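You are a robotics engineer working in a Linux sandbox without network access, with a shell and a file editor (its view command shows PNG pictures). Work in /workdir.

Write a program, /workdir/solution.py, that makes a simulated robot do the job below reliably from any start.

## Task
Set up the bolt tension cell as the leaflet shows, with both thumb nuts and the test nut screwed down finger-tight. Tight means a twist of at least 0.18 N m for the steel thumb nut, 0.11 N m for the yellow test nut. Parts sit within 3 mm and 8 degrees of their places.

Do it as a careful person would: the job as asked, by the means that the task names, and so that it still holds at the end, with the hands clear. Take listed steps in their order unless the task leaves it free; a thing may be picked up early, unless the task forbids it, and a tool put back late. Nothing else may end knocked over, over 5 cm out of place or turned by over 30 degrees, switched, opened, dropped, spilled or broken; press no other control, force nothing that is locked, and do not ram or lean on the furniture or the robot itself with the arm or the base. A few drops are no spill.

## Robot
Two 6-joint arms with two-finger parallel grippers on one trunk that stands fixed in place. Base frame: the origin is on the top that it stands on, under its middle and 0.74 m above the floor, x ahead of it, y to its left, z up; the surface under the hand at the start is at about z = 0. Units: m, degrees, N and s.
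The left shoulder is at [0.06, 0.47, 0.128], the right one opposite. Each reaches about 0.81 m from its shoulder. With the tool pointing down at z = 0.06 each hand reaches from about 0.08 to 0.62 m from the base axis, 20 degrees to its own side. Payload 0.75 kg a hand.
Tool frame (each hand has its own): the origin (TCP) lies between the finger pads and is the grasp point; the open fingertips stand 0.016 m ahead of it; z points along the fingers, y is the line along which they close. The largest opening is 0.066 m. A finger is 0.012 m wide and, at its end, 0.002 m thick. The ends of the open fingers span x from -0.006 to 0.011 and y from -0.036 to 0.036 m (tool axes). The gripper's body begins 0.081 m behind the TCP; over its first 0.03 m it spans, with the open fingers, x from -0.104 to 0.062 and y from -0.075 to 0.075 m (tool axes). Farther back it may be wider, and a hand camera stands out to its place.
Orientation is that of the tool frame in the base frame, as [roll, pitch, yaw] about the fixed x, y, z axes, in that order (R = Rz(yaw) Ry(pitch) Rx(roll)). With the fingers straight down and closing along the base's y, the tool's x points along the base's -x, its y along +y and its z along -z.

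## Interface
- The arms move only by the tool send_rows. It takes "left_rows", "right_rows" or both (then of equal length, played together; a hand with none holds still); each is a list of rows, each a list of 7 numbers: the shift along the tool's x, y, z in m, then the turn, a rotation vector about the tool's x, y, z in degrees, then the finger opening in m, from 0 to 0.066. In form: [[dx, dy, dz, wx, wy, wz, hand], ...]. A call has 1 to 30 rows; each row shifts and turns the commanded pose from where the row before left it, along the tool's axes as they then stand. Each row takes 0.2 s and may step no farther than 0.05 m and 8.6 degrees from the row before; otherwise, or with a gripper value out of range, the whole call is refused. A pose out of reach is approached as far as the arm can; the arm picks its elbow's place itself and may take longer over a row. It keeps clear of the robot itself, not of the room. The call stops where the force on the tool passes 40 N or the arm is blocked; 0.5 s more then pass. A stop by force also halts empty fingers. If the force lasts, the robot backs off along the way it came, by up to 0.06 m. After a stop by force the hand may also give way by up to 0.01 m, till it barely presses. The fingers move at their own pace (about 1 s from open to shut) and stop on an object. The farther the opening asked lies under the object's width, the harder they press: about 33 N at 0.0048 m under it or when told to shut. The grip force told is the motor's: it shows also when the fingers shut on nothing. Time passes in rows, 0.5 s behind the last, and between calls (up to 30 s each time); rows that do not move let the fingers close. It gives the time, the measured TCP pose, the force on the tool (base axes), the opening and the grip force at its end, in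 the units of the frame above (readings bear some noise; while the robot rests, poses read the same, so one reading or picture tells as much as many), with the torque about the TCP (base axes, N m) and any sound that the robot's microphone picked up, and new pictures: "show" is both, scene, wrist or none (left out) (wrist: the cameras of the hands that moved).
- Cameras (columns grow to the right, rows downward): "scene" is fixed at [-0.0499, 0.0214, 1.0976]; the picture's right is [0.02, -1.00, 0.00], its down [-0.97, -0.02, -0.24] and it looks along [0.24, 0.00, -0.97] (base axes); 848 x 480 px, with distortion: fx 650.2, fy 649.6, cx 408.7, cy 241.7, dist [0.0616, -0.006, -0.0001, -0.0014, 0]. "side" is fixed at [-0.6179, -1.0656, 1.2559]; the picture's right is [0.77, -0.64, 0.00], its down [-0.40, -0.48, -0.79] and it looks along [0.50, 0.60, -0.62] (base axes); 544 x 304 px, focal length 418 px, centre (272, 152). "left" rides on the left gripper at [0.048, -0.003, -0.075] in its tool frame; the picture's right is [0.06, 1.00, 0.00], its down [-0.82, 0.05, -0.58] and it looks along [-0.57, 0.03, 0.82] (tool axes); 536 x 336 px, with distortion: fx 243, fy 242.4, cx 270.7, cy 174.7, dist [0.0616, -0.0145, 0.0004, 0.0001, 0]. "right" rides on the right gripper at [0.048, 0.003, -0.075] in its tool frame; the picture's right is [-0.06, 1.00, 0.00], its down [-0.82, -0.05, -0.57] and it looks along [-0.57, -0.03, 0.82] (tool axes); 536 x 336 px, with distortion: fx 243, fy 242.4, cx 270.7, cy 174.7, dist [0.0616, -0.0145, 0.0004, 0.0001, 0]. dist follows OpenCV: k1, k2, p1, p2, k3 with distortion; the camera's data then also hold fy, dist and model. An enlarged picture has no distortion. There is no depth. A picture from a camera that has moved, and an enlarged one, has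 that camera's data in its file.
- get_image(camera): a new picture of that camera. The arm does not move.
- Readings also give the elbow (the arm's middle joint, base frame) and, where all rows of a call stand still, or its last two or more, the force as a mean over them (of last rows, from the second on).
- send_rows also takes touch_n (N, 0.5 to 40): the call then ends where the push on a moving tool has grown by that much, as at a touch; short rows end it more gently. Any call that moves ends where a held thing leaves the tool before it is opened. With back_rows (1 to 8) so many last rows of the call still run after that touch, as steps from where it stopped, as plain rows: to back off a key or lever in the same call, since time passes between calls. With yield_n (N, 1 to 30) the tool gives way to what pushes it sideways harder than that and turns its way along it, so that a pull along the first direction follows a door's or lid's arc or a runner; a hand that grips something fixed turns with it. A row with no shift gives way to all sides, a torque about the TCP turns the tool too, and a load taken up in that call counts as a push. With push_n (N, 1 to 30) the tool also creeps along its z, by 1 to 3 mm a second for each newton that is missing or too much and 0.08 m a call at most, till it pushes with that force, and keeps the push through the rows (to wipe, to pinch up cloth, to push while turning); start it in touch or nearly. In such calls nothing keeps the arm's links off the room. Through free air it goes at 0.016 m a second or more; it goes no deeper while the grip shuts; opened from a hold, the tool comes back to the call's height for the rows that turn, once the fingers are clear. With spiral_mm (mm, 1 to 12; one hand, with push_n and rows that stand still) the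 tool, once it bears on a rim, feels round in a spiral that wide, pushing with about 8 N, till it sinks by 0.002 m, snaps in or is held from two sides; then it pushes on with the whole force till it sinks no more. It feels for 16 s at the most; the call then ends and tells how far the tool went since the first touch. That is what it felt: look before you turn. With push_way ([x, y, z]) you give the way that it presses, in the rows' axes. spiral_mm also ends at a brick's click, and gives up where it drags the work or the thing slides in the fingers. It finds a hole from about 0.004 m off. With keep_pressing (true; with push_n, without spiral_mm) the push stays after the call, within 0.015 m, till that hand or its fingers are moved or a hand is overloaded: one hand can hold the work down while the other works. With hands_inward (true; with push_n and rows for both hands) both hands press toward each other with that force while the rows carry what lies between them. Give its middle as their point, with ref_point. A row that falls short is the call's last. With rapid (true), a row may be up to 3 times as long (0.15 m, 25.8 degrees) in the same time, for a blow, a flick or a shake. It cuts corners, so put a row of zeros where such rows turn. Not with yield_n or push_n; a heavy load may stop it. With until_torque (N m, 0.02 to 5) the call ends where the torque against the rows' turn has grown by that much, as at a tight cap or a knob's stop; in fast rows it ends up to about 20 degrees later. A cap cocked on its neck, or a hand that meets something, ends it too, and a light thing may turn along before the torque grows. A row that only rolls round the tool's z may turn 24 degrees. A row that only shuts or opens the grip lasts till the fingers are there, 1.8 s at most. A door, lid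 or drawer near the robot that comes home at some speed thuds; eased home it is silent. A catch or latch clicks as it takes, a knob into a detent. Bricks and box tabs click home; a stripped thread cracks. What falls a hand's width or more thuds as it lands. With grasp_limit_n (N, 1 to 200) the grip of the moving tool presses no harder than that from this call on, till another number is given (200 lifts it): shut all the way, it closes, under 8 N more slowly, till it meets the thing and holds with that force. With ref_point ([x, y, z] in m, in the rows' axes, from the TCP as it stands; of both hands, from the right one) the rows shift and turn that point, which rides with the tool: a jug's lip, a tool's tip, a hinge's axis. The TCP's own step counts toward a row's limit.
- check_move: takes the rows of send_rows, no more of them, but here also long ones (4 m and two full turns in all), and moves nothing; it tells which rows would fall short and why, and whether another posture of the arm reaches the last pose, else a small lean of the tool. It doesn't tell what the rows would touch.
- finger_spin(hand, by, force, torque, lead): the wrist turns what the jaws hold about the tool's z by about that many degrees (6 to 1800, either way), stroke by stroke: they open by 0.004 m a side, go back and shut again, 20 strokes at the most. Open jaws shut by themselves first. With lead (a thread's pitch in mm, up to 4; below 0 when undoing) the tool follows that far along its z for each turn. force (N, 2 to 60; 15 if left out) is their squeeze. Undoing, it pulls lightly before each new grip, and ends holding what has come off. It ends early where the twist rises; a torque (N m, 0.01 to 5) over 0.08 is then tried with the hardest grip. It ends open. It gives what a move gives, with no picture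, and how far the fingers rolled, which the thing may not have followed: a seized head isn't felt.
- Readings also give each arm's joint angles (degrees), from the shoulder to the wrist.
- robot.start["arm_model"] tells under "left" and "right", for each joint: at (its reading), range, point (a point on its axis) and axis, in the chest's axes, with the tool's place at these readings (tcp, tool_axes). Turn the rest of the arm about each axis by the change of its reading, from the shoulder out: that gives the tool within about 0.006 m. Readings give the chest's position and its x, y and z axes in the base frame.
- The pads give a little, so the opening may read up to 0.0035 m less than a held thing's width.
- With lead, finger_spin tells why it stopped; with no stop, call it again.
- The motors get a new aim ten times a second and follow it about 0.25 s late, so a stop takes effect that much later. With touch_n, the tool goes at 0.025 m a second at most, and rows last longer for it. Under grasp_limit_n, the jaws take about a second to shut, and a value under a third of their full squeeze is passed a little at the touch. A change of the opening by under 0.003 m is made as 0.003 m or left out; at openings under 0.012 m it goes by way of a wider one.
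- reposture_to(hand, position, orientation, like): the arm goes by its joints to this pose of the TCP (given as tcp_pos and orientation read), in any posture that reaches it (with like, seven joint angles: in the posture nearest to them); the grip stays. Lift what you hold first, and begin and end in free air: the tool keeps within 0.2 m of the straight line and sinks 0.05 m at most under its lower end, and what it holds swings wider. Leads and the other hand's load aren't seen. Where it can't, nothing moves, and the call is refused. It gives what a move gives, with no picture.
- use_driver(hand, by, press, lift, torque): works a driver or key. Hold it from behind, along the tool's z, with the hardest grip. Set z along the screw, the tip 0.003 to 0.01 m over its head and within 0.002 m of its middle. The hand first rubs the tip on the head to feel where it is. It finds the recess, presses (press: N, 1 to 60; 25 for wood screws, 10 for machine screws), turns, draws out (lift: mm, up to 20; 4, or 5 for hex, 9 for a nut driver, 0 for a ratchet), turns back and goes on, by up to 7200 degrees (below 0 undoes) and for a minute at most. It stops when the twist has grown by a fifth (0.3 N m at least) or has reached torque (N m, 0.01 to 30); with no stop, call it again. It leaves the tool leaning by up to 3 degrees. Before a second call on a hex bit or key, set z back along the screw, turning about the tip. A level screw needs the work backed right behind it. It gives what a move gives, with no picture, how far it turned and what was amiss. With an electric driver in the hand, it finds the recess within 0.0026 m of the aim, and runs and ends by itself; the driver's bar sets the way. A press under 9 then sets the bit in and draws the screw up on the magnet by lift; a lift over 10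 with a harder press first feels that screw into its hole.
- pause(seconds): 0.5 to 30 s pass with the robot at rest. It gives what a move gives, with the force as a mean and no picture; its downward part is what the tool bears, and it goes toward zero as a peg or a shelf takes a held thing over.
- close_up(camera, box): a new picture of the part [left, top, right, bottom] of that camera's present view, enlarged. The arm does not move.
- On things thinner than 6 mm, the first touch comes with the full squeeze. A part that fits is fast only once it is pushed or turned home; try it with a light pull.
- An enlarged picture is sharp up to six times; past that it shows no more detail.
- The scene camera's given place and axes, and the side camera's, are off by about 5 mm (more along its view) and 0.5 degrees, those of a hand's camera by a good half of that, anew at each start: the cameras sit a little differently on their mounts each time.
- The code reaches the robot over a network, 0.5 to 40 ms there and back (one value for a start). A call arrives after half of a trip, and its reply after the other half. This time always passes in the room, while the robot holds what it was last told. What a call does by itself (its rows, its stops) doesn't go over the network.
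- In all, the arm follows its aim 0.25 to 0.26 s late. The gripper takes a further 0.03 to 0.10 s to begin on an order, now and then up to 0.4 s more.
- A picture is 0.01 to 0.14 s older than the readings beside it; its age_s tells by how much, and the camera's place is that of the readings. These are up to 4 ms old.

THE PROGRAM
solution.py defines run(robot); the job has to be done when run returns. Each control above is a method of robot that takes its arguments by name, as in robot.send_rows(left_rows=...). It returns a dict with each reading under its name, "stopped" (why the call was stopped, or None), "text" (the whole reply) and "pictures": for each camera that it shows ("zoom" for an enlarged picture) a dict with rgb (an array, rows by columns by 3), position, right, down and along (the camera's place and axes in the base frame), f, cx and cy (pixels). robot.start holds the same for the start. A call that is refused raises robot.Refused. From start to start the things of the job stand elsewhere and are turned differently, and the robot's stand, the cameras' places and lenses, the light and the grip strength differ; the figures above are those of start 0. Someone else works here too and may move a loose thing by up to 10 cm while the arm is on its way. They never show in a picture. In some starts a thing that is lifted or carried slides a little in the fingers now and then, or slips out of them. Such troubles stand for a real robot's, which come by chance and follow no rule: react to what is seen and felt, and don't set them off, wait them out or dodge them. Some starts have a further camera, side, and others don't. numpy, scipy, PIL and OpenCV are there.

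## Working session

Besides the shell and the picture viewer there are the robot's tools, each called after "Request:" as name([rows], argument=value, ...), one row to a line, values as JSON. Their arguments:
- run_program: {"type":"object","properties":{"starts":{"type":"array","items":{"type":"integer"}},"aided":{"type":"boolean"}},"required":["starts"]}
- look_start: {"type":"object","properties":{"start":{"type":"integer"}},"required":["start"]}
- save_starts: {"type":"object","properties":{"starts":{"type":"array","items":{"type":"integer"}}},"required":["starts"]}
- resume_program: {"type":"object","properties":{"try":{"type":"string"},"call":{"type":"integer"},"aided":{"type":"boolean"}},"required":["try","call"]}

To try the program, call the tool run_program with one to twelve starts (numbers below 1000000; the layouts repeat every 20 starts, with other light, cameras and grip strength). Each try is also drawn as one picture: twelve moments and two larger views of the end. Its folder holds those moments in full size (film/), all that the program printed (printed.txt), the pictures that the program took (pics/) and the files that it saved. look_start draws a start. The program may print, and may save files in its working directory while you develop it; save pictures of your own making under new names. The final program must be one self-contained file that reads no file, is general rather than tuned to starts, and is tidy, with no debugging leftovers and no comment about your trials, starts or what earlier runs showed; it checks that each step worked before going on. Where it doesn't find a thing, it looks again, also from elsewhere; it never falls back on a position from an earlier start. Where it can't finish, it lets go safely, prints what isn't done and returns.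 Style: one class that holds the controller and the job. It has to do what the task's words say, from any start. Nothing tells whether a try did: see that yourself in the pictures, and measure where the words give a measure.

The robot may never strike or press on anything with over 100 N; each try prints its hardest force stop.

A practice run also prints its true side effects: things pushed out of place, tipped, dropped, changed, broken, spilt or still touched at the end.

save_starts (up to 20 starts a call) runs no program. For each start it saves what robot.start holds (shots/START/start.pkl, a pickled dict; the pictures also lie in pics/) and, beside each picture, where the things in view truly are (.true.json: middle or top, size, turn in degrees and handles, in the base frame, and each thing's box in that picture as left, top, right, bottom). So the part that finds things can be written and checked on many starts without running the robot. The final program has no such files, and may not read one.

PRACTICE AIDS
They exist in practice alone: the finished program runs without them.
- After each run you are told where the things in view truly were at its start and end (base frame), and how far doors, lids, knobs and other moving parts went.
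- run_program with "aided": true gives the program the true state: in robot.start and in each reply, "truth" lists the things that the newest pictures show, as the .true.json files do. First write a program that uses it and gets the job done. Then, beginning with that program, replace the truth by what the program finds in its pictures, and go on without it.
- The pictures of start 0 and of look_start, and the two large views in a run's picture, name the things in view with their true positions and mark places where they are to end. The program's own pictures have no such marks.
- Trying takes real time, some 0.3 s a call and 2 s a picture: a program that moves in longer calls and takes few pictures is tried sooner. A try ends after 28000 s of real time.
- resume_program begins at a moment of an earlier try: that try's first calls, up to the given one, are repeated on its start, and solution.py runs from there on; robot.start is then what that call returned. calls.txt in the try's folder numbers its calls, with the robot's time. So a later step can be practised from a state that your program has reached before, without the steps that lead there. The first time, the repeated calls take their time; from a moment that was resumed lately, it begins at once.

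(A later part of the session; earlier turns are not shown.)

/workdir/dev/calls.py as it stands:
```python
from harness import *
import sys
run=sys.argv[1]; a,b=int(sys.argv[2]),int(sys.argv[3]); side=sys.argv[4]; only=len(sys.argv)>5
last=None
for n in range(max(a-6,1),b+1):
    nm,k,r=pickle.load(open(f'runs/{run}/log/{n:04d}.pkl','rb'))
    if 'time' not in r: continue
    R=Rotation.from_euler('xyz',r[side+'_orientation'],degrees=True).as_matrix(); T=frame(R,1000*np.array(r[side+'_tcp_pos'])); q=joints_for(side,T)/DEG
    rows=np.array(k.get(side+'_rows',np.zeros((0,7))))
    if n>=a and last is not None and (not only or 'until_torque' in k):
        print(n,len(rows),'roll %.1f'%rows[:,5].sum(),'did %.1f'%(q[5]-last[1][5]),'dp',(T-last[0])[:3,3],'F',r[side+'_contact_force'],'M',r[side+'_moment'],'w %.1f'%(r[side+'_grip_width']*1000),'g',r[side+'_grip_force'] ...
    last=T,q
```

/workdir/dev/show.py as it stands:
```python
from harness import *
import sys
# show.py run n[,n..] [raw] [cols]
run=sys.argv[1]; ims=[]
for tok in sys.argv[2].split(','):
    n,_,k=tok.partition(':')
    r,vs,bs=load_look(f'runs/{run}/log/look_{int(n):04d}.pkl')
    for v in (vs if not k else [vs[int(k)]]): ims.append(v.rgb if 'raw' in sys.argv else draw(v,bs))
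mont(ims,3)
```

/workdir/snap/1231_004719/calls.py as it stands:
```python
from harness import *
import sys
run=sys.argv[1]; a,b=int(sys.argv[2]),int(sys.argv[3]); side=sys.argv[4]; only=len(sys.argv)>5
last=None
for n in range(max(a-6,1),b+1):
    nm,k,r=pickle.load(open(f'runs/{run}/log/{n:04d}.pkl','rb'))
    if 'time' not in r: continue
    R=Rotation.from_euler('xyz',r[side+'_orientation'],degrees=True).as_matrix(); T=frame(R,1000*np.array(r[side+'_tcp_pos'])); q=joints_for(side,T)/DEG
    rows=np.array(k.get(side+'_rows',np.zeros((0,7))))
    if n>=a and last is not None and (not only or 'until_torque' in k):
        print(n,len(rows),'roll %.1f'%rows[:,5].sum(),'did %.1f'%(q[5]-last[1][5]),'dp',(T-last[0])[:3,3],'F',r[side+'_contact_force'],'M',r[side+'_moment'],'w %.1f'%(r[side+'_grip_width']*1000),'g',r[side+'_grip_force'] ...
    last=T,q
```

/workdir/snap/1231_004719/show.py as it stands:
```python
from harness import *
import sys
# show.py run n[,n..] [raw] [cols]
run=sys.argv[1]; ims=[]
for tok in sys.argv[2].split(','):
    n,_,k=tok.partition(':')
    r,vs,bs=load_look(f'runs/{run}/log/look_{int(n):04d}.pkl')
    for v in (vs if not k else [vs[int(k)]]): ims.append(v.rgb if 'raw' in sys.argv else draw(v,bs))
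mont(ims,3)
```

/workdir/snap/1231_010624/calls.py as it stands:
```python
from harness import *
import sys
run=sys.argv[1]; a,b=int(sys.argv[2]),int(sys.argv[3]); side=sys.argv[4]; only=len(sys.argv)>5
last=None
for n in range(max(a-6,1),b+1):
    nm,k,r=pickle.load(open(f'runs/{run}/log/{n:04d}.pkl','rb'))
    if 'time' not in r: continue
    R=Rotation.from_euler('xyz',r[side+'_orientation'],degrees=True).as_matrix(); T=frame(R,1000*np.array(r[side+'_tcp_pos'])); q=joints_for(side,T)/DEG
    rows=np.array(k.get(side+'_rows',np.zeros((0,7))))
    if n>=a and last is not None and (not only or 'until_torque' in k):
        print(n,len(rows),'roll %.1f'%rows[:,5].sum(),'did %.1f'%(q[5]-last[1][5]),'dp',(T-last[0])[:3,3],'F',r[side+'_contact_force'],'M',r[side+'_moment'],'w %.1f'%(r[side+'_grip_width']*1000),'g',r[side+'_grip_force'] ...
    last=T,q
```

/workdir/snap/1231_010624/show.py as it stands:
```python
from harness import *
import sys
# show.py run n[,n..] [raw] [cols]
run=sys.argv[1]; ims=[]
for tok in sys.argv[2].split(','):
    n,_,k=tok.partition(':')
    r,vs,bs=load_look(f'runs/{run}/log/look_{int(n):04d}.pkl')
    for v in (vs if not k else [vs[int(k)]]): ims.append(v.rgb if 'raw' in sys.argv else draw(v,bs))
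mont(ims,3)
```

Request:
run_program(starts=[60,62,65,66,70,71,73,78,79,69])

```text
start 60: the program ran to its end; ended at 1088 s after 654 calls; force stops 0; side effects: none; picture: runs/020_start60/film.png
truly, at the start (base frame, m): bolt head holder middle [0.168, 0.168, 0.019], turned 2.0 degrees; yellow test bolt middle [0.402, 0.067, 0.046], turned 132.0 degrees; load cell ring middle [0.403, 0.197, 0.023], turned -78.0 degrees; cell spacer sleeve middle [0.307, 0.167, 0.031], turned -9.0 degrees; cell spacer sleeve middle [0.276, -0.348, 0.031], turned 38.0 degrees; bearing plate middle [0.365, -0.235, 0.025], turned -90.0 degrees; brass bolt bush middle [0.402, 0.353, 0.024], turned 101.0 degrees; hardened washer middle [0.27, -0.185, 0.023], turned -90.0 degrees; steel thumb nut middle [0.244, 0.314, 0.02], turned -86.0 degrees; steel thumb nut middle [0.204, -0.161, 0.02], turned -172.0 degrees; yellow test nut middle [0.402, -0.419, 0.017], turned -136.0 degrees; tension cell base middle [0.31, -0.035, 0.05], turned -90.0 degrees; tension cell work board middle [0.31, -0.035, 0.013], turned -90.0 degrees; tension cell leaflet middle [0.545, -0.035, 0.133], turned -90.0 degrees
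truly, at the end (base frame, m): bolt head holder middle [0.311, -0.035, 0.036], turned 89.0 degrees; yellow test bolt middle [0.311, -0.035, 0.074], turned 84.0 degrees; load cell ring middle [0.31, -0.035, 0.059], turned -110.0 degrees; cell spacer sleeve middle [0.31, 0.02, 0.053], turned -23.0 degrees; cell spacer sleeve middle [0.311, -0.09, 0.053], turned 68.0 degrees; bearing plate middle [0.311, -0.035, 0.076], turned -90.0 degrees; brass bolt bush middle [0.311, -0.035, 0.082], turned 58.0 degrees; hardened washer middle [0.311, -0.035, 0.096], turned -92.0 degrees; steel thumb nut middle [0.311, 0.02, 0.089], turned -87.0 degrees; steel thumb nut middle [0.311, -0.09, 0.089], turned -156.0 degrees; yellow test nut middle [0.311, -0.035, 0.103], turned 53.0 degrees; orange cloth middle [0.279, -0.532, 0.022], its own corners [[0.346, -0.505, 0.017], [0.326, -0.617, 0.022], [0.333, -0.561, 0.052], [0.242, -0.446, 0.001]], 22% lying open
The cell is built and its three nuts are tight.

start 62: the program ran to its end; ended at 1063 s after 664 calls; force stops 0; side effects: none; picture: runs/020_start62/film.png
truly, at the start (base frame, m): bolt head holder middle [0.273, 0.329, 0.024], turned 153.0 degrees; yellow test bolt middle [0.416, 0.117, 0.046], turned 95.0 degrees; load cell ring middle [0.419, 0.369, 0.023], turned -147.0 degrees; cell spacer sleeve middle [0.316, 0.209, 0.031], turned -13.0 degrees; cell spacer sleeve middle [0.233, -0.241, 0.031], turned -20.0 degrees; bearing plate middle [0.365, -0.135, 0.025], turned -90.0 degrees; brass bolt bush middle [0.328, 0.379, 0.024], turned -153.0 degrees; hardened washer middle [0.27, -0.085, 0.023], turned -90.0 degrees; steel thumb nut middle [0.207, 0.364, 0.02], turned 54.0 degrees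; steel thumb nut middle [0.203, -0.124, 0.02], turned -14.0 degrees; yellow test nut middle [0.417, -0.211, 0.017], turned 88.0 degrees; orange cloth middle [0.279, -0.432, 0.022], its own corners [[0.346, -0.405, 0.017], [0.326, -0.517, 0.022], [0.333, -0.461, 0.052], [0.242, -0.346, 0.001]], 22% lying open; tension cell base middle [0.31, 0.065, 0.05], turned -90.0 degrees
truly, at the end (base frame, m): bolt head holder middle [0.311, 0.064, 0.036], turned 89.0 degrees; yellow test bolt middle [0.311, 0.064, 0.074], turned 83.0 degrees; load cell ring middle [0.311, 0.064, 0.059], turned 175.0 degrees; cell spacer sleeve middle [0.311, 0.118, 0.053], turned -28.0 degrees; cell spacer sleeve middle [0.311, 0.009, 0.053], turned -5.0 degrees; bearing plate middle [0.311, 0.064, 0.076], turned -90.0 degrees; brass bolt bush middle [0.311, 0.064, 0.082], turned 168.0 degrees; hardened washer middle [0.311, 0.064, 0.096], turned -79.0 degrees; steel thumb nut middle [0.311, 0.119, 0.089], turned 51.0 degrees; steel thumb nut middle [0.311, 0.009, 0.089], turned -3.0 degrees; yellow test nut middle [0.311, 0.063, 0.103], turned -125.0 degrees; orange cloth middle [0.279, -0.432, 0.022], its own corners [[0.346, -0.405, 0.017], [0.326, -0.517, 0.022], [0.333, -0.461, 0.052], [0.242, -0.346, 0.001]], 22% lying open
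The cell is built and its three nuts are tight.

start 65: the program ran to its end; ended at 1121 s after 692 calls; force stops 0; side effects: none; picture: runs/020_start65/film.png
truly, at the start (base frame, m): bolt head holder middle [0.222, 0.157, 0.024], turned -51.0 degrees; yellow test bolt middle [0.393, -0.065, 0.046], turned -38.0 degrees; load cell ring middle [0.36, 0.195, 0.023], turned -90.0 degrees; cell spacer sleeve middle [0.231, 0.014, 0.031], turned -15.0 degrees; cell spacer sleeve middle [0.294, -0.374, 0.031], turned -80.0 degrees; bearing plate middle [0.365, -0.235, 0.025], turned -90.0 degrees; brass bolt bush middle [0.386, 0.325, 0.024], turned -122.0 degrees; hardened washer middle [0.27, -0.185, 0.023], turned -90.0 degrees; steel thumb nut middle [0.261, 0.318, 0.02], turned -180.0 degrees; steel thumb nut middle [0.307, -0.416, 0.02], turned -85.0 degrees; yellow test nut middle [0.427, -0.305, 0.017], turned 68.0 degrees; tension cell base middle [0.31, -0.035, 0.05], turned -90.0 degrees; tension cell work board middle [0.31, -0.035, 0.013], turned -90.0 degrees; tension cell leaflet middle [0.545, -0.035, 0.133], turned -90.0 degrees
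truly, at the end (base frame, m): bolt head holder middle [0.31, -0.035, 0.036], turned -92.0 degrees; yellow test bolt middle [0.31, -0.035, 0.074], turned -37.0 degrees; load cell ring middle [0.31, -0.035, 0.059], turned -114.0 degrees; cell spacer sleeve middle [0.31, 0.02, 0.053], turned 0.0 degrees; cell spacer sleeve middle [0.31, -0.09, 0.053], turned -51.0 degrees; bearing plate middle [0.31, -0.036, 0.076], turned -90.0 degrees; brass bolt bush middle [0.31, -0.035, 0.082], turned -152.0 degrees; hardened washer middle [0.31, -0.035, 0.096], turned -81.0 degrees; steel thumb nut middle [0.31, 0.02, 0.089], turned 170.0 degrees; steel thumb nut middle [0.31, -0.09, 0.089], turned -31.0 degrees; yellow test nut middle [0.31, -0.035, 0.103], turned -67.0 degrees; orange cloth middle [0.279, -0.532, 0.022], its own corners [[0.346, -0.505, 0.017], [0.326, -0.617, 0.022], [0.333, -0.561, 0.052], [0.242, -0.446, 0.001]], 22% lying open
The cell is built and its three nuts are tight.

start 66: the program ran to its end; ended at 1046 s after 637 calls; force stops 0; side effects: none; picture: runs/020_start66/film.png
truly, at the start (base frame, m): bolt head holder middle [0.261, 0.15, 0.024], turned 29.0 degrees; yellow test bolt middle [0.419, 0.174, 0.046], turned -24.0 degrees; load cell ring middle [0.456, 0.294, 0.018], turned -152.0 degrees; cell spacer sleeve middle [0.184, -0.002, 0.031], turned -116.0 degrees; cell spacer sleeve middle [0.188, -0.217, 0.031], turned -177.0 degrees; bearing plate middle [0.365, -0.235, 0.025], turned -90.0 degrees; brass bolt bush middle [0.337, 0.303, 0.024], turned 30.0 degrees; hardened washer middle [0.27, -0.185, 0.023], turned -90.0 degrees; steel thumb nut middle [0.255, 0.337, 0.02], turned 138.0 degrees;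 steel thumb nut middle [0.271, -0.142, 0.02], turned 167.0 degrees; yellow test nut middle [0.438, -0.391, 0.017], turned 33.0 degrees; tension cell base middle [0.31, -0.035, 0.05], turned -90.0 degrees; tension cell work board middle [0.31, -0.035, 0.013], turned -90.0 degrees; tension cell leaflet middle [0.545, -0.035, 0.133], turned -90.0 degrees
truly, at the end (base frame, m): bolt head holder middle [0.311, -0.035, 0.036], turned 90.0 degrees; yellow test bolt middle [0.31, -0.035, 0.074], turned -36.0 degrees; load cell ring middle [0.311, -0.035, 0.059], turned 159.0 degrees; cell spacer sleeve middle [0.311, 0.021, 0.053], turned -96.0 degrees; cell spacer sleeve middle [0.312, -0.089, 0.053], turned -176.0 degrees; bearing plate middle [0.311, -0.035, 0.076], turned -90.0 degrees; brass bolt bush middle [0.311, -0.035, 0.082], turned -8.0 degrees; hardened washer middle [0.311, -0.034, 0.096], turned -88.0 degrees; steel thumb nut middle [0.311, 0.021, 0.089], turned 127.0 degrees; steel thumb nut middle [0.311, -0.089, 0.089], turned 151.0 degrees; yellow test nut middle [0.31, -0.035, 0.103], turned -126.0 degrees; orange cloth middle [0.279, -0.532, 0.022], its own corners [[0.346, -0.505, 0.017], [0.326, -0.617, 0.022], [0.333, -0.561, 0.052], [0.242, -0.446, 0.001]], 22% lying open
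The cell is built and its three nuts are tight.

start 70: the program ran to its end; ended at 1076 s after 645 calls; force stops 0; side effects: none; picture: runs/020_start70/film.png
truly, at the start (base frame, m): bolt head holder middle [0.247, 0.254, 0.024], turned -141.0 degrees; yellow test bolt middle [0.404, 0.029, 0.046], turned -158.0 degrees; load cell ring middle [0.455, 0.26, 0.018], turned -165.0 degrees; cell spacer sleeve middle [0.198, 0.226, 0.031], turned 32.0 degrees; cell spacer sleeve middle [0.234, -0.23, 0.031], turned 160.0 degrees; bearing plate middle [0.365, -0.235, 0.025], turned -90.0 degrees; brass bolt bush middle [0.31, 0.283, 0.024], turned -85.0 degrees; hardened washer middle [0.27, -0.185, 0.023], turned -90.0 degrees; steel thumb nut middle [0.188, 0.268, 0.02], turned 180.0 degrees; steel thumb nut middle [0.237, -0.354, 0.02], turned -113.0 degrees; yellow test nut middle [0.433, -0.42, 0.017], turned 97.0 degrees; tension cell base middle [0.31, -0.035, 0.05], turned -90.0 degrees; tension cell work board middle [0.31, -0.035, 0.013], turned -90.0 degrees; tension cell leaflet middle [0.545, -0.035, 0.133], turned -90.0 degrees
truly, at the end (base frame, m): bolt head holder middle [0.31, -0.034, 0.036], turned -90.0 degrees; yellow test bolt middle [0.31, -0.034, 0.074], turned -156.0 degrees; load cell ring middle [0.31, -0.035, 0.059], turned 133.0 degrees; cell spacer sleeve middle [0.311, 0.022, 0.053], turned 30.0 degrees; cell spacer sleeve middle [0.311, -0.089, 0.053], turned 159.0 degrees; bearing plate middle [0.31, -0.035, 0.076], turned -90.0 degrees; brass bolt bush middle [0.31, -0.034, 0.082], turned -107.0 degrees; hardened washer middle [0.31, -0.034, 0.096], turned -78.0 degrees; steel thumb nut middle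 [0.311, 0.021, 0.089], turned -164.0 degrees; steel thumb nut middle [0.311, -0.089, 0.089], turned -65.0 degrees; yellow test nut middle [0.31, -0.034, 0.103], turned -68.0 degrees; orange cloth middle [0.279, -0.532, 0.022], its own corners [[0.346, -0.505, 0.017], [0.326, -0.617, 0.022], [0.333, -0.561, 0.052], [0.242, -0.446, 0.001]], 22% lying open
The cell is built and its three nuts are tight.

start 71: the program ran to its end; ended at 1054 s after 630 calls; force stops 0; side effects: none; picture: runs/020_start71/film.png
truly, at the start (base frame, m): bolt head holder middle [0.342, 0.248, 0.024], turned 167.0 degrees; yellow test bolt middle [0.416, -0.014, 0.046], turned -80.0 degrees; load cell ring middle [0.434, 0.296, 0.023], turned 79.0 degrees; cell spacer sleeve middle [0.229, 0.156, 0.031], turned 148.0 degrees; cell spacer sleeve middle [0.205, -0.197, 0.031], turned -14.0 degrees; bearing plate middle [0.365, -0.235, 0.025], turned -90.0 degrees; brass bolt bush middle [0.371, 0.358, 0.024], turned 151.0 degrees; hardened washer middle [0.27, -0.185, 0.023], turned -90.0 degrees; steel thumb nut middle [0.213, 0.275, 0.02], turned 76.0 degrees; steel thumb nut middle [0.249, -0.247, 0.02], turned -51.0 degrees; yellow test nut middle [0.423, -0.402, 0.017], turned -169.0 degrees; tension cell base middle [0.31, -0.035, 0.05], turned -90.0 degrees; tension cell work board middle [0.31, -0.035, 0.013], turned -90.0 degrees; tension cell leaflet middle [0.545, -0.035, 0.133], turned -90.0 degrees
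truly, at the end (base frame, m): bolt head holder middle [0.31, -0.035, 0.036], turned 89.0 degrees; yellow test bolt middle [0.31, -0.035, 0.074], turned -96.0 degrees; load cell ring middle [0.31, -0.035, 0.059], turned 35.0 degrees; cell spacer sleeve middle [0.31, 0.021, 0.053], turned 148.0 degrees; cell spacer sleeve middle [0.31, -0.089, 0.053], turned -12.0 degrees; bearing plate middle [0.31, -0.035, 0.076], turned -90.0 degrees; brass bolt bush middle [0.31, -0.035, 0.082], turned 103.0 degrees; hardened washer middle [0.31, -0.035, 0.096], turned -77.0 degrees; steel thumb nut middle [0.31, 0.02, 0.089], turned 76.0 degrees; steel thumb nut middle [0.31, -0.09, 0.089], turned 9.0 degrees; yellow test nut middle [0.31, -0.035, 0.103], turned -5.0 degrees; orange cloth middle [0.279, -0.532, 0.022], its own corners [[0.346, -0.505, 0.017], [0.326, -0.617, 0.022], [0.333, -0.561, 0.052], [0.242, -0.446, 0.001]], 22% lying open
The cell is built and its three nuts are tight.

start 73: the program ran to its end; ended at 1252 s after 795 calls; force stops 0; side effects: none; picture: runs/020_start73/film.png
truly, at the start (base frame, m): bolt head holder middle [0.186, -0.002, 0.024], turned 39.0 degrees; yellow test bolt middle [0.42, 0.174, 0.046], turned -118.0 degrees; load cell ring middle [0.451, 0.282, 0.019], turned 121.0 degrees; cell spacer sleeve middle [0.307, 0.117, 0.031], turned 57.0 degrees; cell spacer sleeve middle [0.185, -0.232, 0.031], turned 42.0 degrees; bearing plate middle [0.365, -0.235, 0.025], turned -90.0 degrees; brass bolt bush middle [0.327, 0.327, 0.024], turned 27.0 degrees; hardened washer middle [0.27, -0.185, 0.023], turned -90.0 degrees; steel thumb nut middle [0.214, 0.269, 0.02], turned -102.0 degrees; steel thumb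 nut middle [0.253, -0.348, 0.02], turned 76.0 degrees; yellow test nut middle [0.374, -0.38, 0.017], turned 38.0 degrees; tension cell base middle [0.31, -0.035, 0.05], turned -90.0 degrees; tension cell work board middle [0.31, -0.035, 0.013], turned -90.0 degrees; tension cell leaflet middle [0.545, -0.035, 0.133], turned -90.0 degrees
truly, at the end (base frame, m): bolt head holder middle [0.311, -0.036, 0.036], turned 89.0 degrees; yellow test bolt middle [0.311, -0.036, 0.075], turned -156.0 degrees; load cell ring middle [0.311, -0.036, 0.059], turned 75.0 degrees; cell spacer sleeve middle [0.311, 0.019, 0.053], turned 55.0 degrees; cell spacer sleeve middle [0.311, -0.091, 0.053], turned 39.0 degrees; bearing plate middle [0.311, -0.036, 0.076], turned -90.0 degrees; brass bolt bush middle [0.311, -0.036, 0.082], turned -10.0 degrees; hardened washer middle [0.311, -0.036, 0.096], turned -77.0 degrees; steel thumb nut middle [0.311, 0.019, 0.089], turned -86.0 degrees; steel thumb nut middle [0.311, -0.091, 0.089], turned 121.0 degrees; yellow test nut middle [0.312, -0.036, 0.104], turned -124.0 degrees; orange cloth middle [0.279, -0.532, 0.022], its own corners [[0.346, -0.505, 0.017], [0.326, -0.617, 0.022], [0.333, -0.561, 0.052], [0.242, -0.446, 0.001]], 22% lying open
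The cell is built and its three nuts are tight.

start 78: the program ran to its end; ended at 1157 s after 733 calls; force stops 0; side effects: none; picture: runs/020_start78/film.png
truly, at the start (base frame, m): bolt head holder middle [0.213, -0.015, 0.024], turned 162.0 degrees; yellow test bolt middle [0.399, 0.001, 0.046], turned -42.0 degrees; load cell ring middle [0.452, 0.217, 0.019], turned -4.0 degrees; cell spacer sleeve middle [0.312, 0.164, 0.031], turned -19.0 degrees; cell spacer sleeve middle [0.218, -0.215, 0.031], turned -35.0 degrees; bearing plate middle [0.365, -0.235, 0.025], turned -90.0 degrees; brass bolt bush middle [0.333, 0.353, 0.024], turned -179.0 degrees; hardened washer middle [0.27, -0.185, 0.023], turned -90.0 degrees; steel thumb nut middle [0.28, 0.294, 0.02], turned -153.0 degrees; steel thumb nut middle [0.189, -0.295, 0.02], turned -151.0 degrees; yellow test nut middle [0.454, -0.298, 0.009], turned 89.0 degrees; tension cell base middle [0.31, -0.035, 0.05], turned -90.0 degrees; tension cell work board middle [0.31, -0.035, 0.013], turned -90.0 degrees; tension cell leaflet middle [0.545, -0.035, 0.133], turned -90.0 degrees
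truly, at the end (base frame, m): bolt head holder middle [0.309, -0.036, 0.036], turned 88.0 degrees; yellow test bolt middle [0.31, -0.036, 0.075], turned -37.0 degrees; load cell ring middle [0.31, -0.036, 0.06], turned -54.0 degrees; cell spacer sleeve middle [0.31, 0.019, 0.053], turned -36.0 degrees; cell spacer sleeve middle [0.31, -0.091, 0.053], turned -40.0 degrees; bearing plate middle [0.309, -0.036, 0.076], turned -90.0 degrees; brass bolt bush middle [0.31, -0.036, 0.083], turned 134.0 degrees; hardened washer middle [0.31, -0.036, 0.097], turned -91.0 degrees; steel thumb nut middle [0.31, 0.019, 0.089], turned -156.0 degrees; steel thumb nut middle [0.309, -0.091, 0.089], turned -131.0 degrees; yellow test nut middle [0.31, -0.036, 0.104], turned 112.0 degrees; orange cloth middle [0.279, -0.532, 0.022], its own corners [[0.346, -0.505, 0.017], [0.326, -0.617, 0.022], [0.333, -0.561, 0.052], [0.242, -0.446, 0.001]], 22% lying open
The cell is built and its three nuts are tight.

start 79: the program ran to its end; ended at 1156 s after 711 calls; force stops 0; side effects: none; picture: runs/020_start79/film.png
truly, at the start (base frame, m): bolt head holder middle [0.188, -0.012, 0.024], turned 28.0 degrees; yellow test bolt middle [0.387, -0.005, 0.046], turned 53.0 degrees; load cell ring middle [0.418, 0.175, 0.023], turned -74.0 degrees; cell spacer sleeve middle [0.187, -0.071, 0.031], turned -139.0 degrees; cell spacer sleeve middle [0.266, -0.19, 0.031], turned 145.0 degrees; bearing plate middle [0.365, -0.285, 0.025], turned -90.0 degrees; brass bolt bush middle [0.472, 0.245, 0.011], turned 91.0 degrees; hardened washer middle [0.27, -0.235, 0.023], turned -90.0 degrees; steel thumb nut middle [0.268, 0.24, 0.02], turned -166.0 degrees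; steel thumb nut middle [0.203, -0.235, 0.02], turned 52.0 degrees; yellow test nut middle [0.45, -0.388, 0.009], turned -92.0 degrees; tension cell base middle [0.31, -0.085, 0.05], turned -90.0 degrees; tension cell work board middle [0.31, -0.085, 0.013], turned -90.0 degrees; tension cell leaflet middle [0.547, -0.091, 0.133], turned -90.0 degrees
truly, at the end (base frame, m): bolt head holder middle [0.311, -0.084, 0.036], turned 89.0 degrees; yellow test bolt middle [0.31, -0.084, 0.074], turned 23.0 degrees; load cell ring middle [0.311, -0.085, 0.059], turned -124.0 degrees; cell spacer sleeve middle [0.31, -0.029, 0.053], turned -154.0 degrees; cell spacer sleeve middle [0.31, -0.139, 0.053], turned 142.0 degrees; bearing plate middle [0.31, -0.084, 0.076], turned -90.0 degrees; brass bolt bush middle [0.31, -0.084, 0.082], turned -59.0 degrees; hardened washer middle [0.31, -0.084, 0.096], turned -91.0 degrees; steel thumb nut middle [0.311, -0.029, 0.089], turned 170.0 degrees; steel thumb nut middle [0.311, -0.139, 0.089], turned 72.0 degrees; yellow test nut middle [0.31, -0.084, 0.103], turned 50.0 degrees; orange cloth middle [0.279, -0.582, 0.022], its own corners [[0.346, -0.555, 0.017], [0.326, -0.667, 0.022], [0.333, -0.611, 0.052], [0.242, -0.496, 0.001]], 22% lying open
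The cell is built and its three nuts are tight.

start 69: the program ran to its end; ended at 1132 s after 1309 calls; force stops 0; side effects: none; picture: runs/020_start69/film.png
truly, at the start (base frame, m): bolt head holder middle [0.207, 0.076, 0.024], turned 91.0 degrees; yellow test bolt middle [0.386, 0.156, 0.046], turned 100.0 degrees; load cell ring middle [0.403, 0.293, 0.023], turned 8.0 degrees; cell spacer sleeve middle [0.219, 0.13, 0.031], turned 22.0 degrees; cell spacer sleeve middle [0.326, -0.245, 0.031], turned -164.0 degrees; bearing plate middle [0.365, -0.135, 0.025], turned -90.0 degrees; brass bolt bush middle [0.42, 0.392, 0.024], turned 61.0 degrees; hardened washer middle [0.27, -0.085, 0.023], turned -90.0 degrees; steel thumb nut middle [0.298, 0.437, 0.02], turned -156.0 degrees; steel thumb nut middle [0.167, -0.1, 0.013], turned -90.0 degrees; yellow test nut middle [0.392, -0.349, 0.005], turned 158.0 degrees; tension cell base middle [0.31, 0.065, 0.05], turned -90.0 degrees; tension cell work board middle [0.31, 0.065, 0.013], turned -90.0 degrees; tension cell leaflet middle [0.545, 0.065, 0.133], turned -90.0 degrees
truly, at the end (base frame, m): bolt head holder middle [0.31, 0.065, 0.036], turned 90.0 degrees; yellow test bolt middle [0.31, 0.065, 0.074], turned 89.0 degrees; load cell ring middle [0.309, 0.065, 0.059], turned 10.0 degrees; cell spacer sleeve middle [0.311, 0.119, 0.053], turned 35.0 degrees; cell spacer sleeve middle [0.31, 0.01, 0.053], turned -139.0 degrees; bearing plate middle [0.31, 0.065, 0.076], turned -90.0 degrees; brass bolt bush middle [0.42, 0.392, 0.024], turned 61.0 degrees; hardened washer middle [0.27, -0.085, 0.023], turned -90.0 degrees; steel thumb nut middle [0.311, 0.12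, 0.089], turned -171.0 degrees; steel thumb nut middle [0.207, -0.257, 0.025], turned -106.0 degrees; yellow test nut middle [0.392, -0.349, 0.005], turned 158.0 degrees; orange cloth middle [0.279, -0.432, 0.022], its own corners [[0.346, -0.405, 0.017], [0.326, -0.517, 0.022], [0.333, -0.461, 0.052], [0.242, -0.346, 0.001]], 22% lying open
thumb nut: the right arm stopped: stopped in row 12 (right hand): the arm was blocked (hand on the robot's body); the commanded pose is now the measured one
thumb nut: the thumb nut is not where it was expected
thumb nut: the thumb nut is not where it was expected
thumb nut: the thumb nut is not where it was expected
thumb nut: the thumb nut is not where it was expected
thumb nut: the thumb nut is not where it was expected
thumb nut: the thumb nut is not where it was expected
thumb nut: the thumb nut cannot be taken where it seems to be
thumb nut: the thumb nut is not where it was expected
thumb nut: the thumb nut is not where it was expected
thumb nut: the thumb nut is not where it was expected
thumb nut: the thumb nut is not where it was expected
Giving up: the thumb nut could not be fitted
Not done: thumb nut, bush, washer, test nut
```

```bash
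cd /workdir; grep -v "blob\|creep" runs/020_start69/say.txt | awk '/checkpoint thumb nut/{c++} c>=2' | head -120 | cut -c1-220
```

```text
[393] == checkpoint thumb nut t 598.2 cpu 113
[393] plan thumb nut move right 3.36 [ 95.82  20.1  115.84 -47.8   59.68 -53.27] [ 89.8   32.96  95.1  -67.92  45.6  107.74] [200.68  59.69  23.55]
[398]   look right 0.68 782 [-0.19  2.32  0.91  0.12 -0.05  0.11] [0.34 0.49 0.6  0.26 0.33 0.08]
[398]   inspect thumb nut 0.59 [ 0.    0.   -0.04  0.02  0.   -0.01]
[401]   look right 0.69 993 [-0.01  0.47 -0.15 -0.09  0.09  0.02] [0.21 0.41 0.53 0.25 0.33 0.08]
[401]   inspect thumb nut 0.64 [ 0.01 -0.   -0.03 -0.19  0.    0.  ]
[403]  grasp miss [-0.12  0.84  0.06  0.46  0.64 -0.4 ]
[404]  width 24.8 26
[407]   held 0.66 [-0.23 -0.01  0.13  0.15 -0.14 -0.75]
[407]   look right 0.96 166 [ 0.27  0.08 -0.03 -0.   -0.02 -0.06] [0.19 0.37 0.52 0.25 0.33 0.08]
[411]   held 0.67 [-0.09 -0.06  0.16 -0.01  0.03  0.04]
[411]   look right 0.86 444 [-0.3  -0.01  0.24  0.25  0.06  0.03] [0.13 0.26 0.35 0.07 0.17 0.05]
[414] !! recover  None
[414] == checkpoint recover t 636.7 cpu 119
[418]   held 0.7 [-0.03 -0.04  0.13 -0.    0.02  0.01]
[418]   look right 0.75 209 [ 0.41  0.2   2.73 -0.28  0.12 -0.04] [0.14 0.27 0.18 0.17 0.14 0.07]
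[427]   look right 0.48 741 [ 0.    0.28 -0.07 -0.12 -0.1   0.05] [0.1  0.19 0.24 0.09 0.1  0.07]
[427]   inspect thumb nut 0.36 [-0.07 -0.14  0.41 -0.06 -0.17 -0.12]
[427] !! recover  None
[427] == checkpoint recover t 655.0 cpu 120
[433] board [305.55  57.95   0.  ] (0.6942556717980144, 668)
[434]    still bush 0.84
[435]    still washer 0.87
[436]    still test nut 0.86
[515]  found thumb nut [216.75 573.26  13.05] 90 0.45
[515] plan thumb nut move left 3.96 [ 74.61  -2.15 150.83 -41.51  59.81 -32.4 ] [ -89.87   28.74  103.08   71.43   44.34 -112.76] [200.12 -30.31  23.55]
[518]   look left 0.09 642 [ 0.9  -4.26  1.66 -1.46 -0.18  0.19] [0.54 0.81 0.79 0.32 0.24 0.16]
[518]   inspect thumb nut 0.01 [-0.31  0.38  0.29 -1.8  -2.01 -0.36]
[518] !! recover  None
[518] == checkpoint recover t 711.4 cpu 158
[523] board [305.59  57.6    0.  ] (0.6924530925514958, 668)
[524]    still bush 0.84
[525]    still washer 0.87
[526]    still test nut 0.86
[602]  found thumb nut [161.18 672.55  12.83] 64 0.64
[602] plan thumb nut move left 3.08 [ 57.12  11.53 123.82   6.89  73.57   9.85] [-85.28  27.75  95.96  43.31  43.42 -84.17] [200.12 -30.31  23.55]
[605]   look left 0.03 564 [-0.75 -1.05  0.43 -0.12  0.13  0.03] [0.87 0.9  1.04 0.38 0.3  0.26]
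[605]   inspect thumb nut 0.03 [-0.67  2.87 -0.01  1.57 -1.75  0.05]
[605] !! recover  None
[605] == checkpoint recover t 759.4 cpu 194
[610] board [305.65  58.02   0.  ] (0.6929235626922148, 668)
[611]    still bush 0.84
[612]    still washer 0.87
[613]    still test nut 0.86
[692]  found thumb nut [192.57 637.38  12.73] 63 0.61
[692] plan thumb nut move left 3.07 [ 50.17   9.35 126.56   1.49  72.27   2.19] [-85.28  27.75  95.96  43.31  43.42 -84.17] [200.12 -30.31  23.55]
[695]   look left 0.0 573 [ 0.01 -0.52 -0.48 -0.17  0.01  0.  ] [0.83 0.88 0.97 0.38 0.3  0.26]
[695]   inspect thumb nut 0.0 [-0.97 -0.31  0.14 -0.47  0.38  0.03]
[695] !! recover  None
[695] == checkpoint recover t 806.9 cpu 231
[700] board [305.58  57.91   0.  ] (0.6919624276217241, 668)
[701]    still bush 0.84
[702]    still washer 0.87
[703]    still test nut 0.86
[782]  found thumb nut [125.95 556.26  13.04] 69 0.61
[782] plan thumb nut move left 3.23 [ 50.45  -1.59 145.18   1.15  70.28   1.22] [-85.28  27.75  95.96  43.31  43.42 -84.17] [200.12 -30.31  23.55]
[785]   look left 0.2 596 [-0.34 -0.49  0.15 -0.24  0.08 -0.  ] [0.52 0.68 0.79 0.32 0.23 0.16]
[785]   inspect thumb nut 0.13 [ 1.71  0.55  0.04  3.98 -3.76  0.17]
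[785] !! recover  None
[785] == checkpoint recover t 855.0 cpu 270
[790] board [305.61  57.91   0.  ] (0.6929236501255439, 669)
[791]    still bush 0.84
[792]    still washer 0.87
[793]    still test nut 0.86
[872]  found thumb nut [231.6  607.97  12.78] 63 0.61
[872] plan thumb nut move left 3.07 [ 42.15  10.1  125.36  -3.55  72.51  -5.28] [-85.28  27.75  95.96  43.31  43.42 -84.17] [200.12 -30.31  23.55]
[875]   look left 0.01 570 [-0.42 -0.35  0.8  -0.24 -0.03 -0.06] [0.81 0.73 0.87 0.3  0.3  0.25]
[875]   inspect thumb nut 0.01 [ 1.35 -1.31 -0.58  0.54  0.39 -0.56]
[875] !! recover  None
[875] == checkpoint recover t 902.5 cpu 307
[880] board [305.54  57.91   0.  ] (0.6935758768086846, 668)
[881]    still bush 0.84
[882]    still washer 0.87
[883]    still test nut 0.86
[962]  found thumb nut [ 90.66 415.06  13.05] 90 0.42
[962] !! recover  None
[962] == checkpoint recover t 910.1 cpu 347
[963] board [305.51  58.12   0.  ] (0.6929286486490751, 668)
[964]    still bush 0.84
[965]    still washer 0.87
[966]    still test nut 0.86
[1035]  found thumb nut [115.46 562.05  13.02] 68 0.63
[1035] plan thumb nut move left 3.28 [ 53.36  -2.4  145.84   2.94  69.81   3.19] [-85.28  27.75  95.96  43.31  43.42 -84.17] [200.12 -30.31  23.55]
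[1038]   look left 0.19 590 [-0.37 -1.01  0.3  -0.24  0.12  0.1 ] [0.55 0.71 0.79 0.32 0.23 0.16]
[1038]   inspect thumb nut 0.13 [ 3.51  3.55 -0.48  4.82 -3.77 -0.43]
[1038] !! recover  None
[1038] == checkpoint recover t 983.0 cpu 377
[1043] board [305.78  57.96   0.  ] (0.6930953960873066, 669)
[1044]    still bush 0.84
[1045]    still washer 0.87
[1046]    still test nut 0.86
[1125]  found thumb nut [123.82 564.32  13.04] 69 0.59
[1125] plan thumb nut move left 3.17 [ 51.78  -0.81 144.19   2.31  70.49   2.47] [-85.28  27.75  95.96  43.31  43.42 -84.17] [200.12 -30.31  23.55]
[1128]   look left 0.21 613 [-0.16 -0.75 -0.06 -0.27  0.06 -0.14] [0.54 0.69 0.79 0.32 0.23 0.16]
[1128]   inspect thumb nut 0.15 [-1.83 -1.6  -0.11 -2.43  3.06 -0.82]
[1128] !! recover  None
[1128] == checkpoint recover t 1031.2 cpu 415
[1133] board [305.53  58.08   0.  ] (0.694252079042378, 668)
[1134]    still bush 0.84
[1135]    still washer 0.87
[1136]    still test nut 0.87
[1215]  found thumb nut [113.91 574.44  13.01] 68 0.55
[1215] plan thumb nut move left 3.16 [ 55.4   -0.98 144.02   4.2   70.13   4.59] [-85.28  27.75  95.96  43.31  43.42 -84.17] [200.12 -30.31  23.55]
[1218]   look left 0.17 582 [-0.18 -0.28  0.73 -0.26  0.13 -0.05] [0.57 0.72 0.81 0.32 0.25 0.17]
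[1218]   inspect thumb nut 0.12 [-0.01 -1.67 -0.64  4.17 -3.83  0.06]
[1218] !! recover  None
[1218] == checkpoint recover t 1082.1 cpu 455
[1223] board [305.58  57.89   0.  ] (0.6949818878520035, 668)
[1224]    still bush 0.84
[1225]    still washer 0.87
[1226]    still test nut 0.86
[1305]  found thumb nut [172.5  654.15  12.91] 66 0.55
[1305] plan thumb nut move left 3.08 [ 53.13  11.12 125.08   5.63  74.17   7.64] [-85.28  27.75  95.96  43.31  43.42 -84.17] [200.12 -30.31  23.55]
[1308]   look left 0.04 564 [-0.13  1.22  0.49  0.27  0.   -0.04] [0.86 0.89 1.02 0.38 0.3  0.26]
[1308]   inspect thumb nut 0.04 [ 0.37 -3.65 -0.77 -1.19 -1.3   1.75]
[1309] END t 1132.3 cpu 491
```

View /workdir/runs/020_start69/film.png

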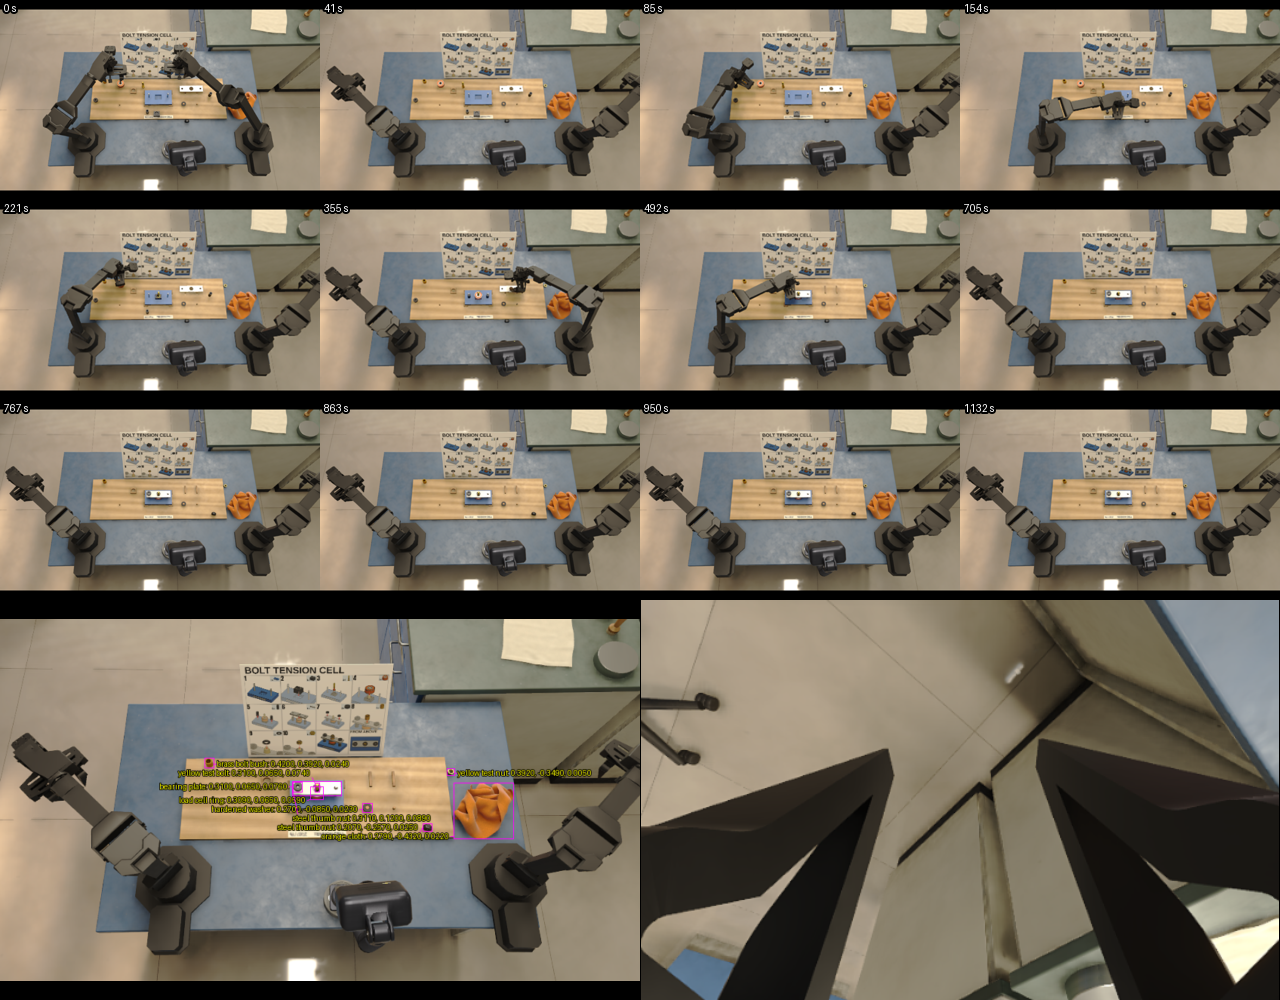

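```bash
cd /workdir; ./py dev/calls.py 020_start69 404 430 right 1 2>&1 | cut -c1-260 | head -70; ./py dev/show.py 020_start69 411:0,411:1,418:0,418:1,427:0,427:1 ; cp tmp/a.png tmp/b.png; grep blob runs/020_start69/say.txt | awk -F'[][]' '$2>433 && $2<516' | head -90 | cut -c1-110
```

```text
[437]    blob [ 202.01 -263.97] False ('thumb nut', 0.75, np.float64(5.08), 90)
[438]    blob [190.01  77.99] False ('thumb nut', 0.23, np.float64(-0.24), 180)
[439]    blob [345.99  -6.  ] False ('thumb nut', -0.01, np.float64(-1.96), 90)
[440]    blob [345.99  89.99] False None
[441]    blob [322.  -6.] False ('thumb nut', 0.12, np.float64(-1.28), 90)
[442]    blob [304.   115.99] False None
[443]    blob [302.   6.] False ('thumb nut', 0.17, np.float64(-0.91), 90)
[444]    blob [ 322.   -253.97] False None
[445]    blob [304.   433.95] False None
[446]    blob [387.99 149.98] False None
[447]    blob [160.02 -97.99] False ('thumb nut', 0.15, np.float64(-1.11), 90)
[448]    blob [345.99 115.99] False None
[449]    blob [ 375.99 -105.99] False None
[450]    blob [ 371.99 -173.98] False None
[451]    blob [379.99 295.96] False None
[452]    blob [218.01 125.98] False None
[453]    blob [ 377.99 -203.98] False None
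[454]    blob [340.   -79.99] False None
[455]    blob [270.    85.99] False None
[456]    blob [ 338.   -137.98] False None
[457]    blob [411.99 289.97] False None
[458]    blob [270.   131.98] False ('thumb nut', 0.3, np.float64(0.51), 90)
[459]    blob [140.02 557.93] False ('thumb nut', 0.37, np.float64(1.36), 90)
[460]    blob [118.02 577.93] False ('thumb nut', 0.27, np.float64(0.25), 90)
[461]    blob [246.01 613.93] False ('thumb nut', 0.37, np.float64(1.47), 90)
[462]    blob [172.02 323.96] False ('thumb nut', 0.15, np.float64(-1.02), 90)
[463]    blob [ 435.98 -121.99] False ('thumb nut', 0.27, np.float64(0.2), 90)
[464]    blob [ 156.02 -609.93] False ('thumb nut', 0.31, np.float64(0.72), 90)
[465]    blob [ 220.01 -353.96] False ('thumb nut', 0.22, np.float64(-0.32), 90)
[466]    blob [102.02 541.93] False ('thumb nut', 0.28, np.float64(0.34), 90)
[467]    blob [427.98 447.95] False ('thumb nut', 0.01, np.float64(-2.62), 90)
[468]    blob [338.   211.97] False None
[469]    blob [  82.03 -629.92] False ('thumb nut', 0.26, np.float64(0.13), 90)
[470]    blob [142.02 519.94] False ('thumb nut', 0.43, np.float64(1.98), 90)
[471]    blob [166.02 517.94] False None
[472]    blob [186.01 645.92] False ('thumb nut', 0.24, np.float64(-0.15), 90)
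[473]    blob [156.02 679.92] False ('thumb nut', 0.27, np.float64(0.23), 90)
[474]    blob [ 170.02 -139.98] False ('thumb nut', 0.25, np.float64(-0.72), 81)
[475]    blob [226.01 569.93] False ('thumb nut', 0.45, np.float64(2.27), 90)
[476]    blob [ 78.03 575.93] False ('thumb nut', 0.42, np.float64(2.0), 90)
[477]    blob [ 132.02 -651.92] False ('thumb nut', 0.2, np.float64(-0.51), 90)
[478]    blob [ 258.01 -379.95] False None
[479]    blob [ 218.01 -673.92] False ('thumb nut', 0.48, np.float64(1.89), 91)
[480]    blob [188.01 447.95] False None
[481]    blob [174.02 -18.  ] False ('thumb nut', 0.19, np.float64(-0.62), 90)
[482]    blob [ 98.02 459.94] False None
[483]    blob [174.02  18.  ] False ('thumb nut', 0.39, np.float64(0.66), 17)
[484]    blob [ 110.02 -677.92] False ('thumb nut', 0.15, np.float64(-1.16), 90)
[485]    blob [192.01 -16.  ] False ('thumb nut', 0.19, np.float64(-0.64), 90)
[486]    blob [ 172.02 -319.96] False ('thumb nut', 0.19, np.float64(-0.65), 90)
[487]    blob [ 170.02 -207.98] False ('thumb nut', 0.3, np.float64(-0.2), 79)
[488]    blob [174.02 375.95] False ('thumb nut', 0.14, np.float64(-1.12), 90)
[489]    blob [457.98 107.99] False ('thumb nut', 0.39, np.float64(0.75), 29)
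[490]    blob [ 310.   -413.95] False ('thumb nut', 0.16, np.float64(-0.96), 90)
[491]    blob [174.02 249.97] False ('thumb nut', 0.14, np.float64(-1.11), 90)
[492]    blob [174.02 199.98] False ('thumb nut', 0.15, np.float64(-1.01), 90)
[493]    blob [178.01 679.92] False ('thumb nut', 0.31, np.float64(-0.11), 77)
[494]    blob [ 170.02 -169.98] False ('thumb nut', 0.31, np.float64(-0.09), 79)
[495]    blob [  62.03 -595.93] False ('thumb nut', 0.27, np.float64(-0.55), 80)
[496]    blob [365.99 207.98] False None
[497]    blob [439.98 153.98] False ('thumb nut', 0.44, np.float64(1.21), 37)
[498]    blob [449.98  73.99] False ('thumb nut', 0.26, np.float64(0.14), 90)
[499]    blob [  76.03 -423.95] False ('thumb nut', 0.24, np.float64(-0.13), 90)
[500]    blob [ 421.99 -331.96] False None
[501]    blob [  86.03 -479.94] False ('thumb nut', 0.41, np.float64(1.99), 90)
[502]    blob [ 76.03 413.95] False ('thumb nut', 0.42, np.float64(2.16), 90)
[503]    blob [ 32.03 413.95] False ('thumb nut', 0.11, np.float64(-1.3), 0)
[504]    blob [ 202.01 -263.97] True ('thumb nut', 0.75, np.float64(5.08), 90)
[505]    blob [190.01  77.99] True ('thumb nut', 0.23, np.float64(-0.94), 50)
[506]    blob [345.99  -6.  ] True ('thumb nut', 0.1, np.float64(-2.25), 68)
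[507]    blob [345.99  89.99] True ('thumb nut', 0.1, np.float64(-1.56), 0)
[508]    blob [322.  -6.] True ('thumb nut', 0.19, np.float64(-1.33), 66)
[509]    blob [304.   115.99] True ('thumb nut', 0.37, np.float64(0.4), 67)
[510]    blob [302.   6.] True ('thumb nut', 0.34, np.float64(0.12), 66)
[511]    blob [ 322.   -253.97] True None
[512]    blob [304.   433.95] True None
[513]    blob [387.99 149.98] True None
[514]    blob [160.02 -97.99] True ('thumb nut', 0.22, np.float64(-1.11), 80)
[515]    blob [345.99 115.99] True ('thumb nut', 0.1, np.float64(-1.56), 0)
```

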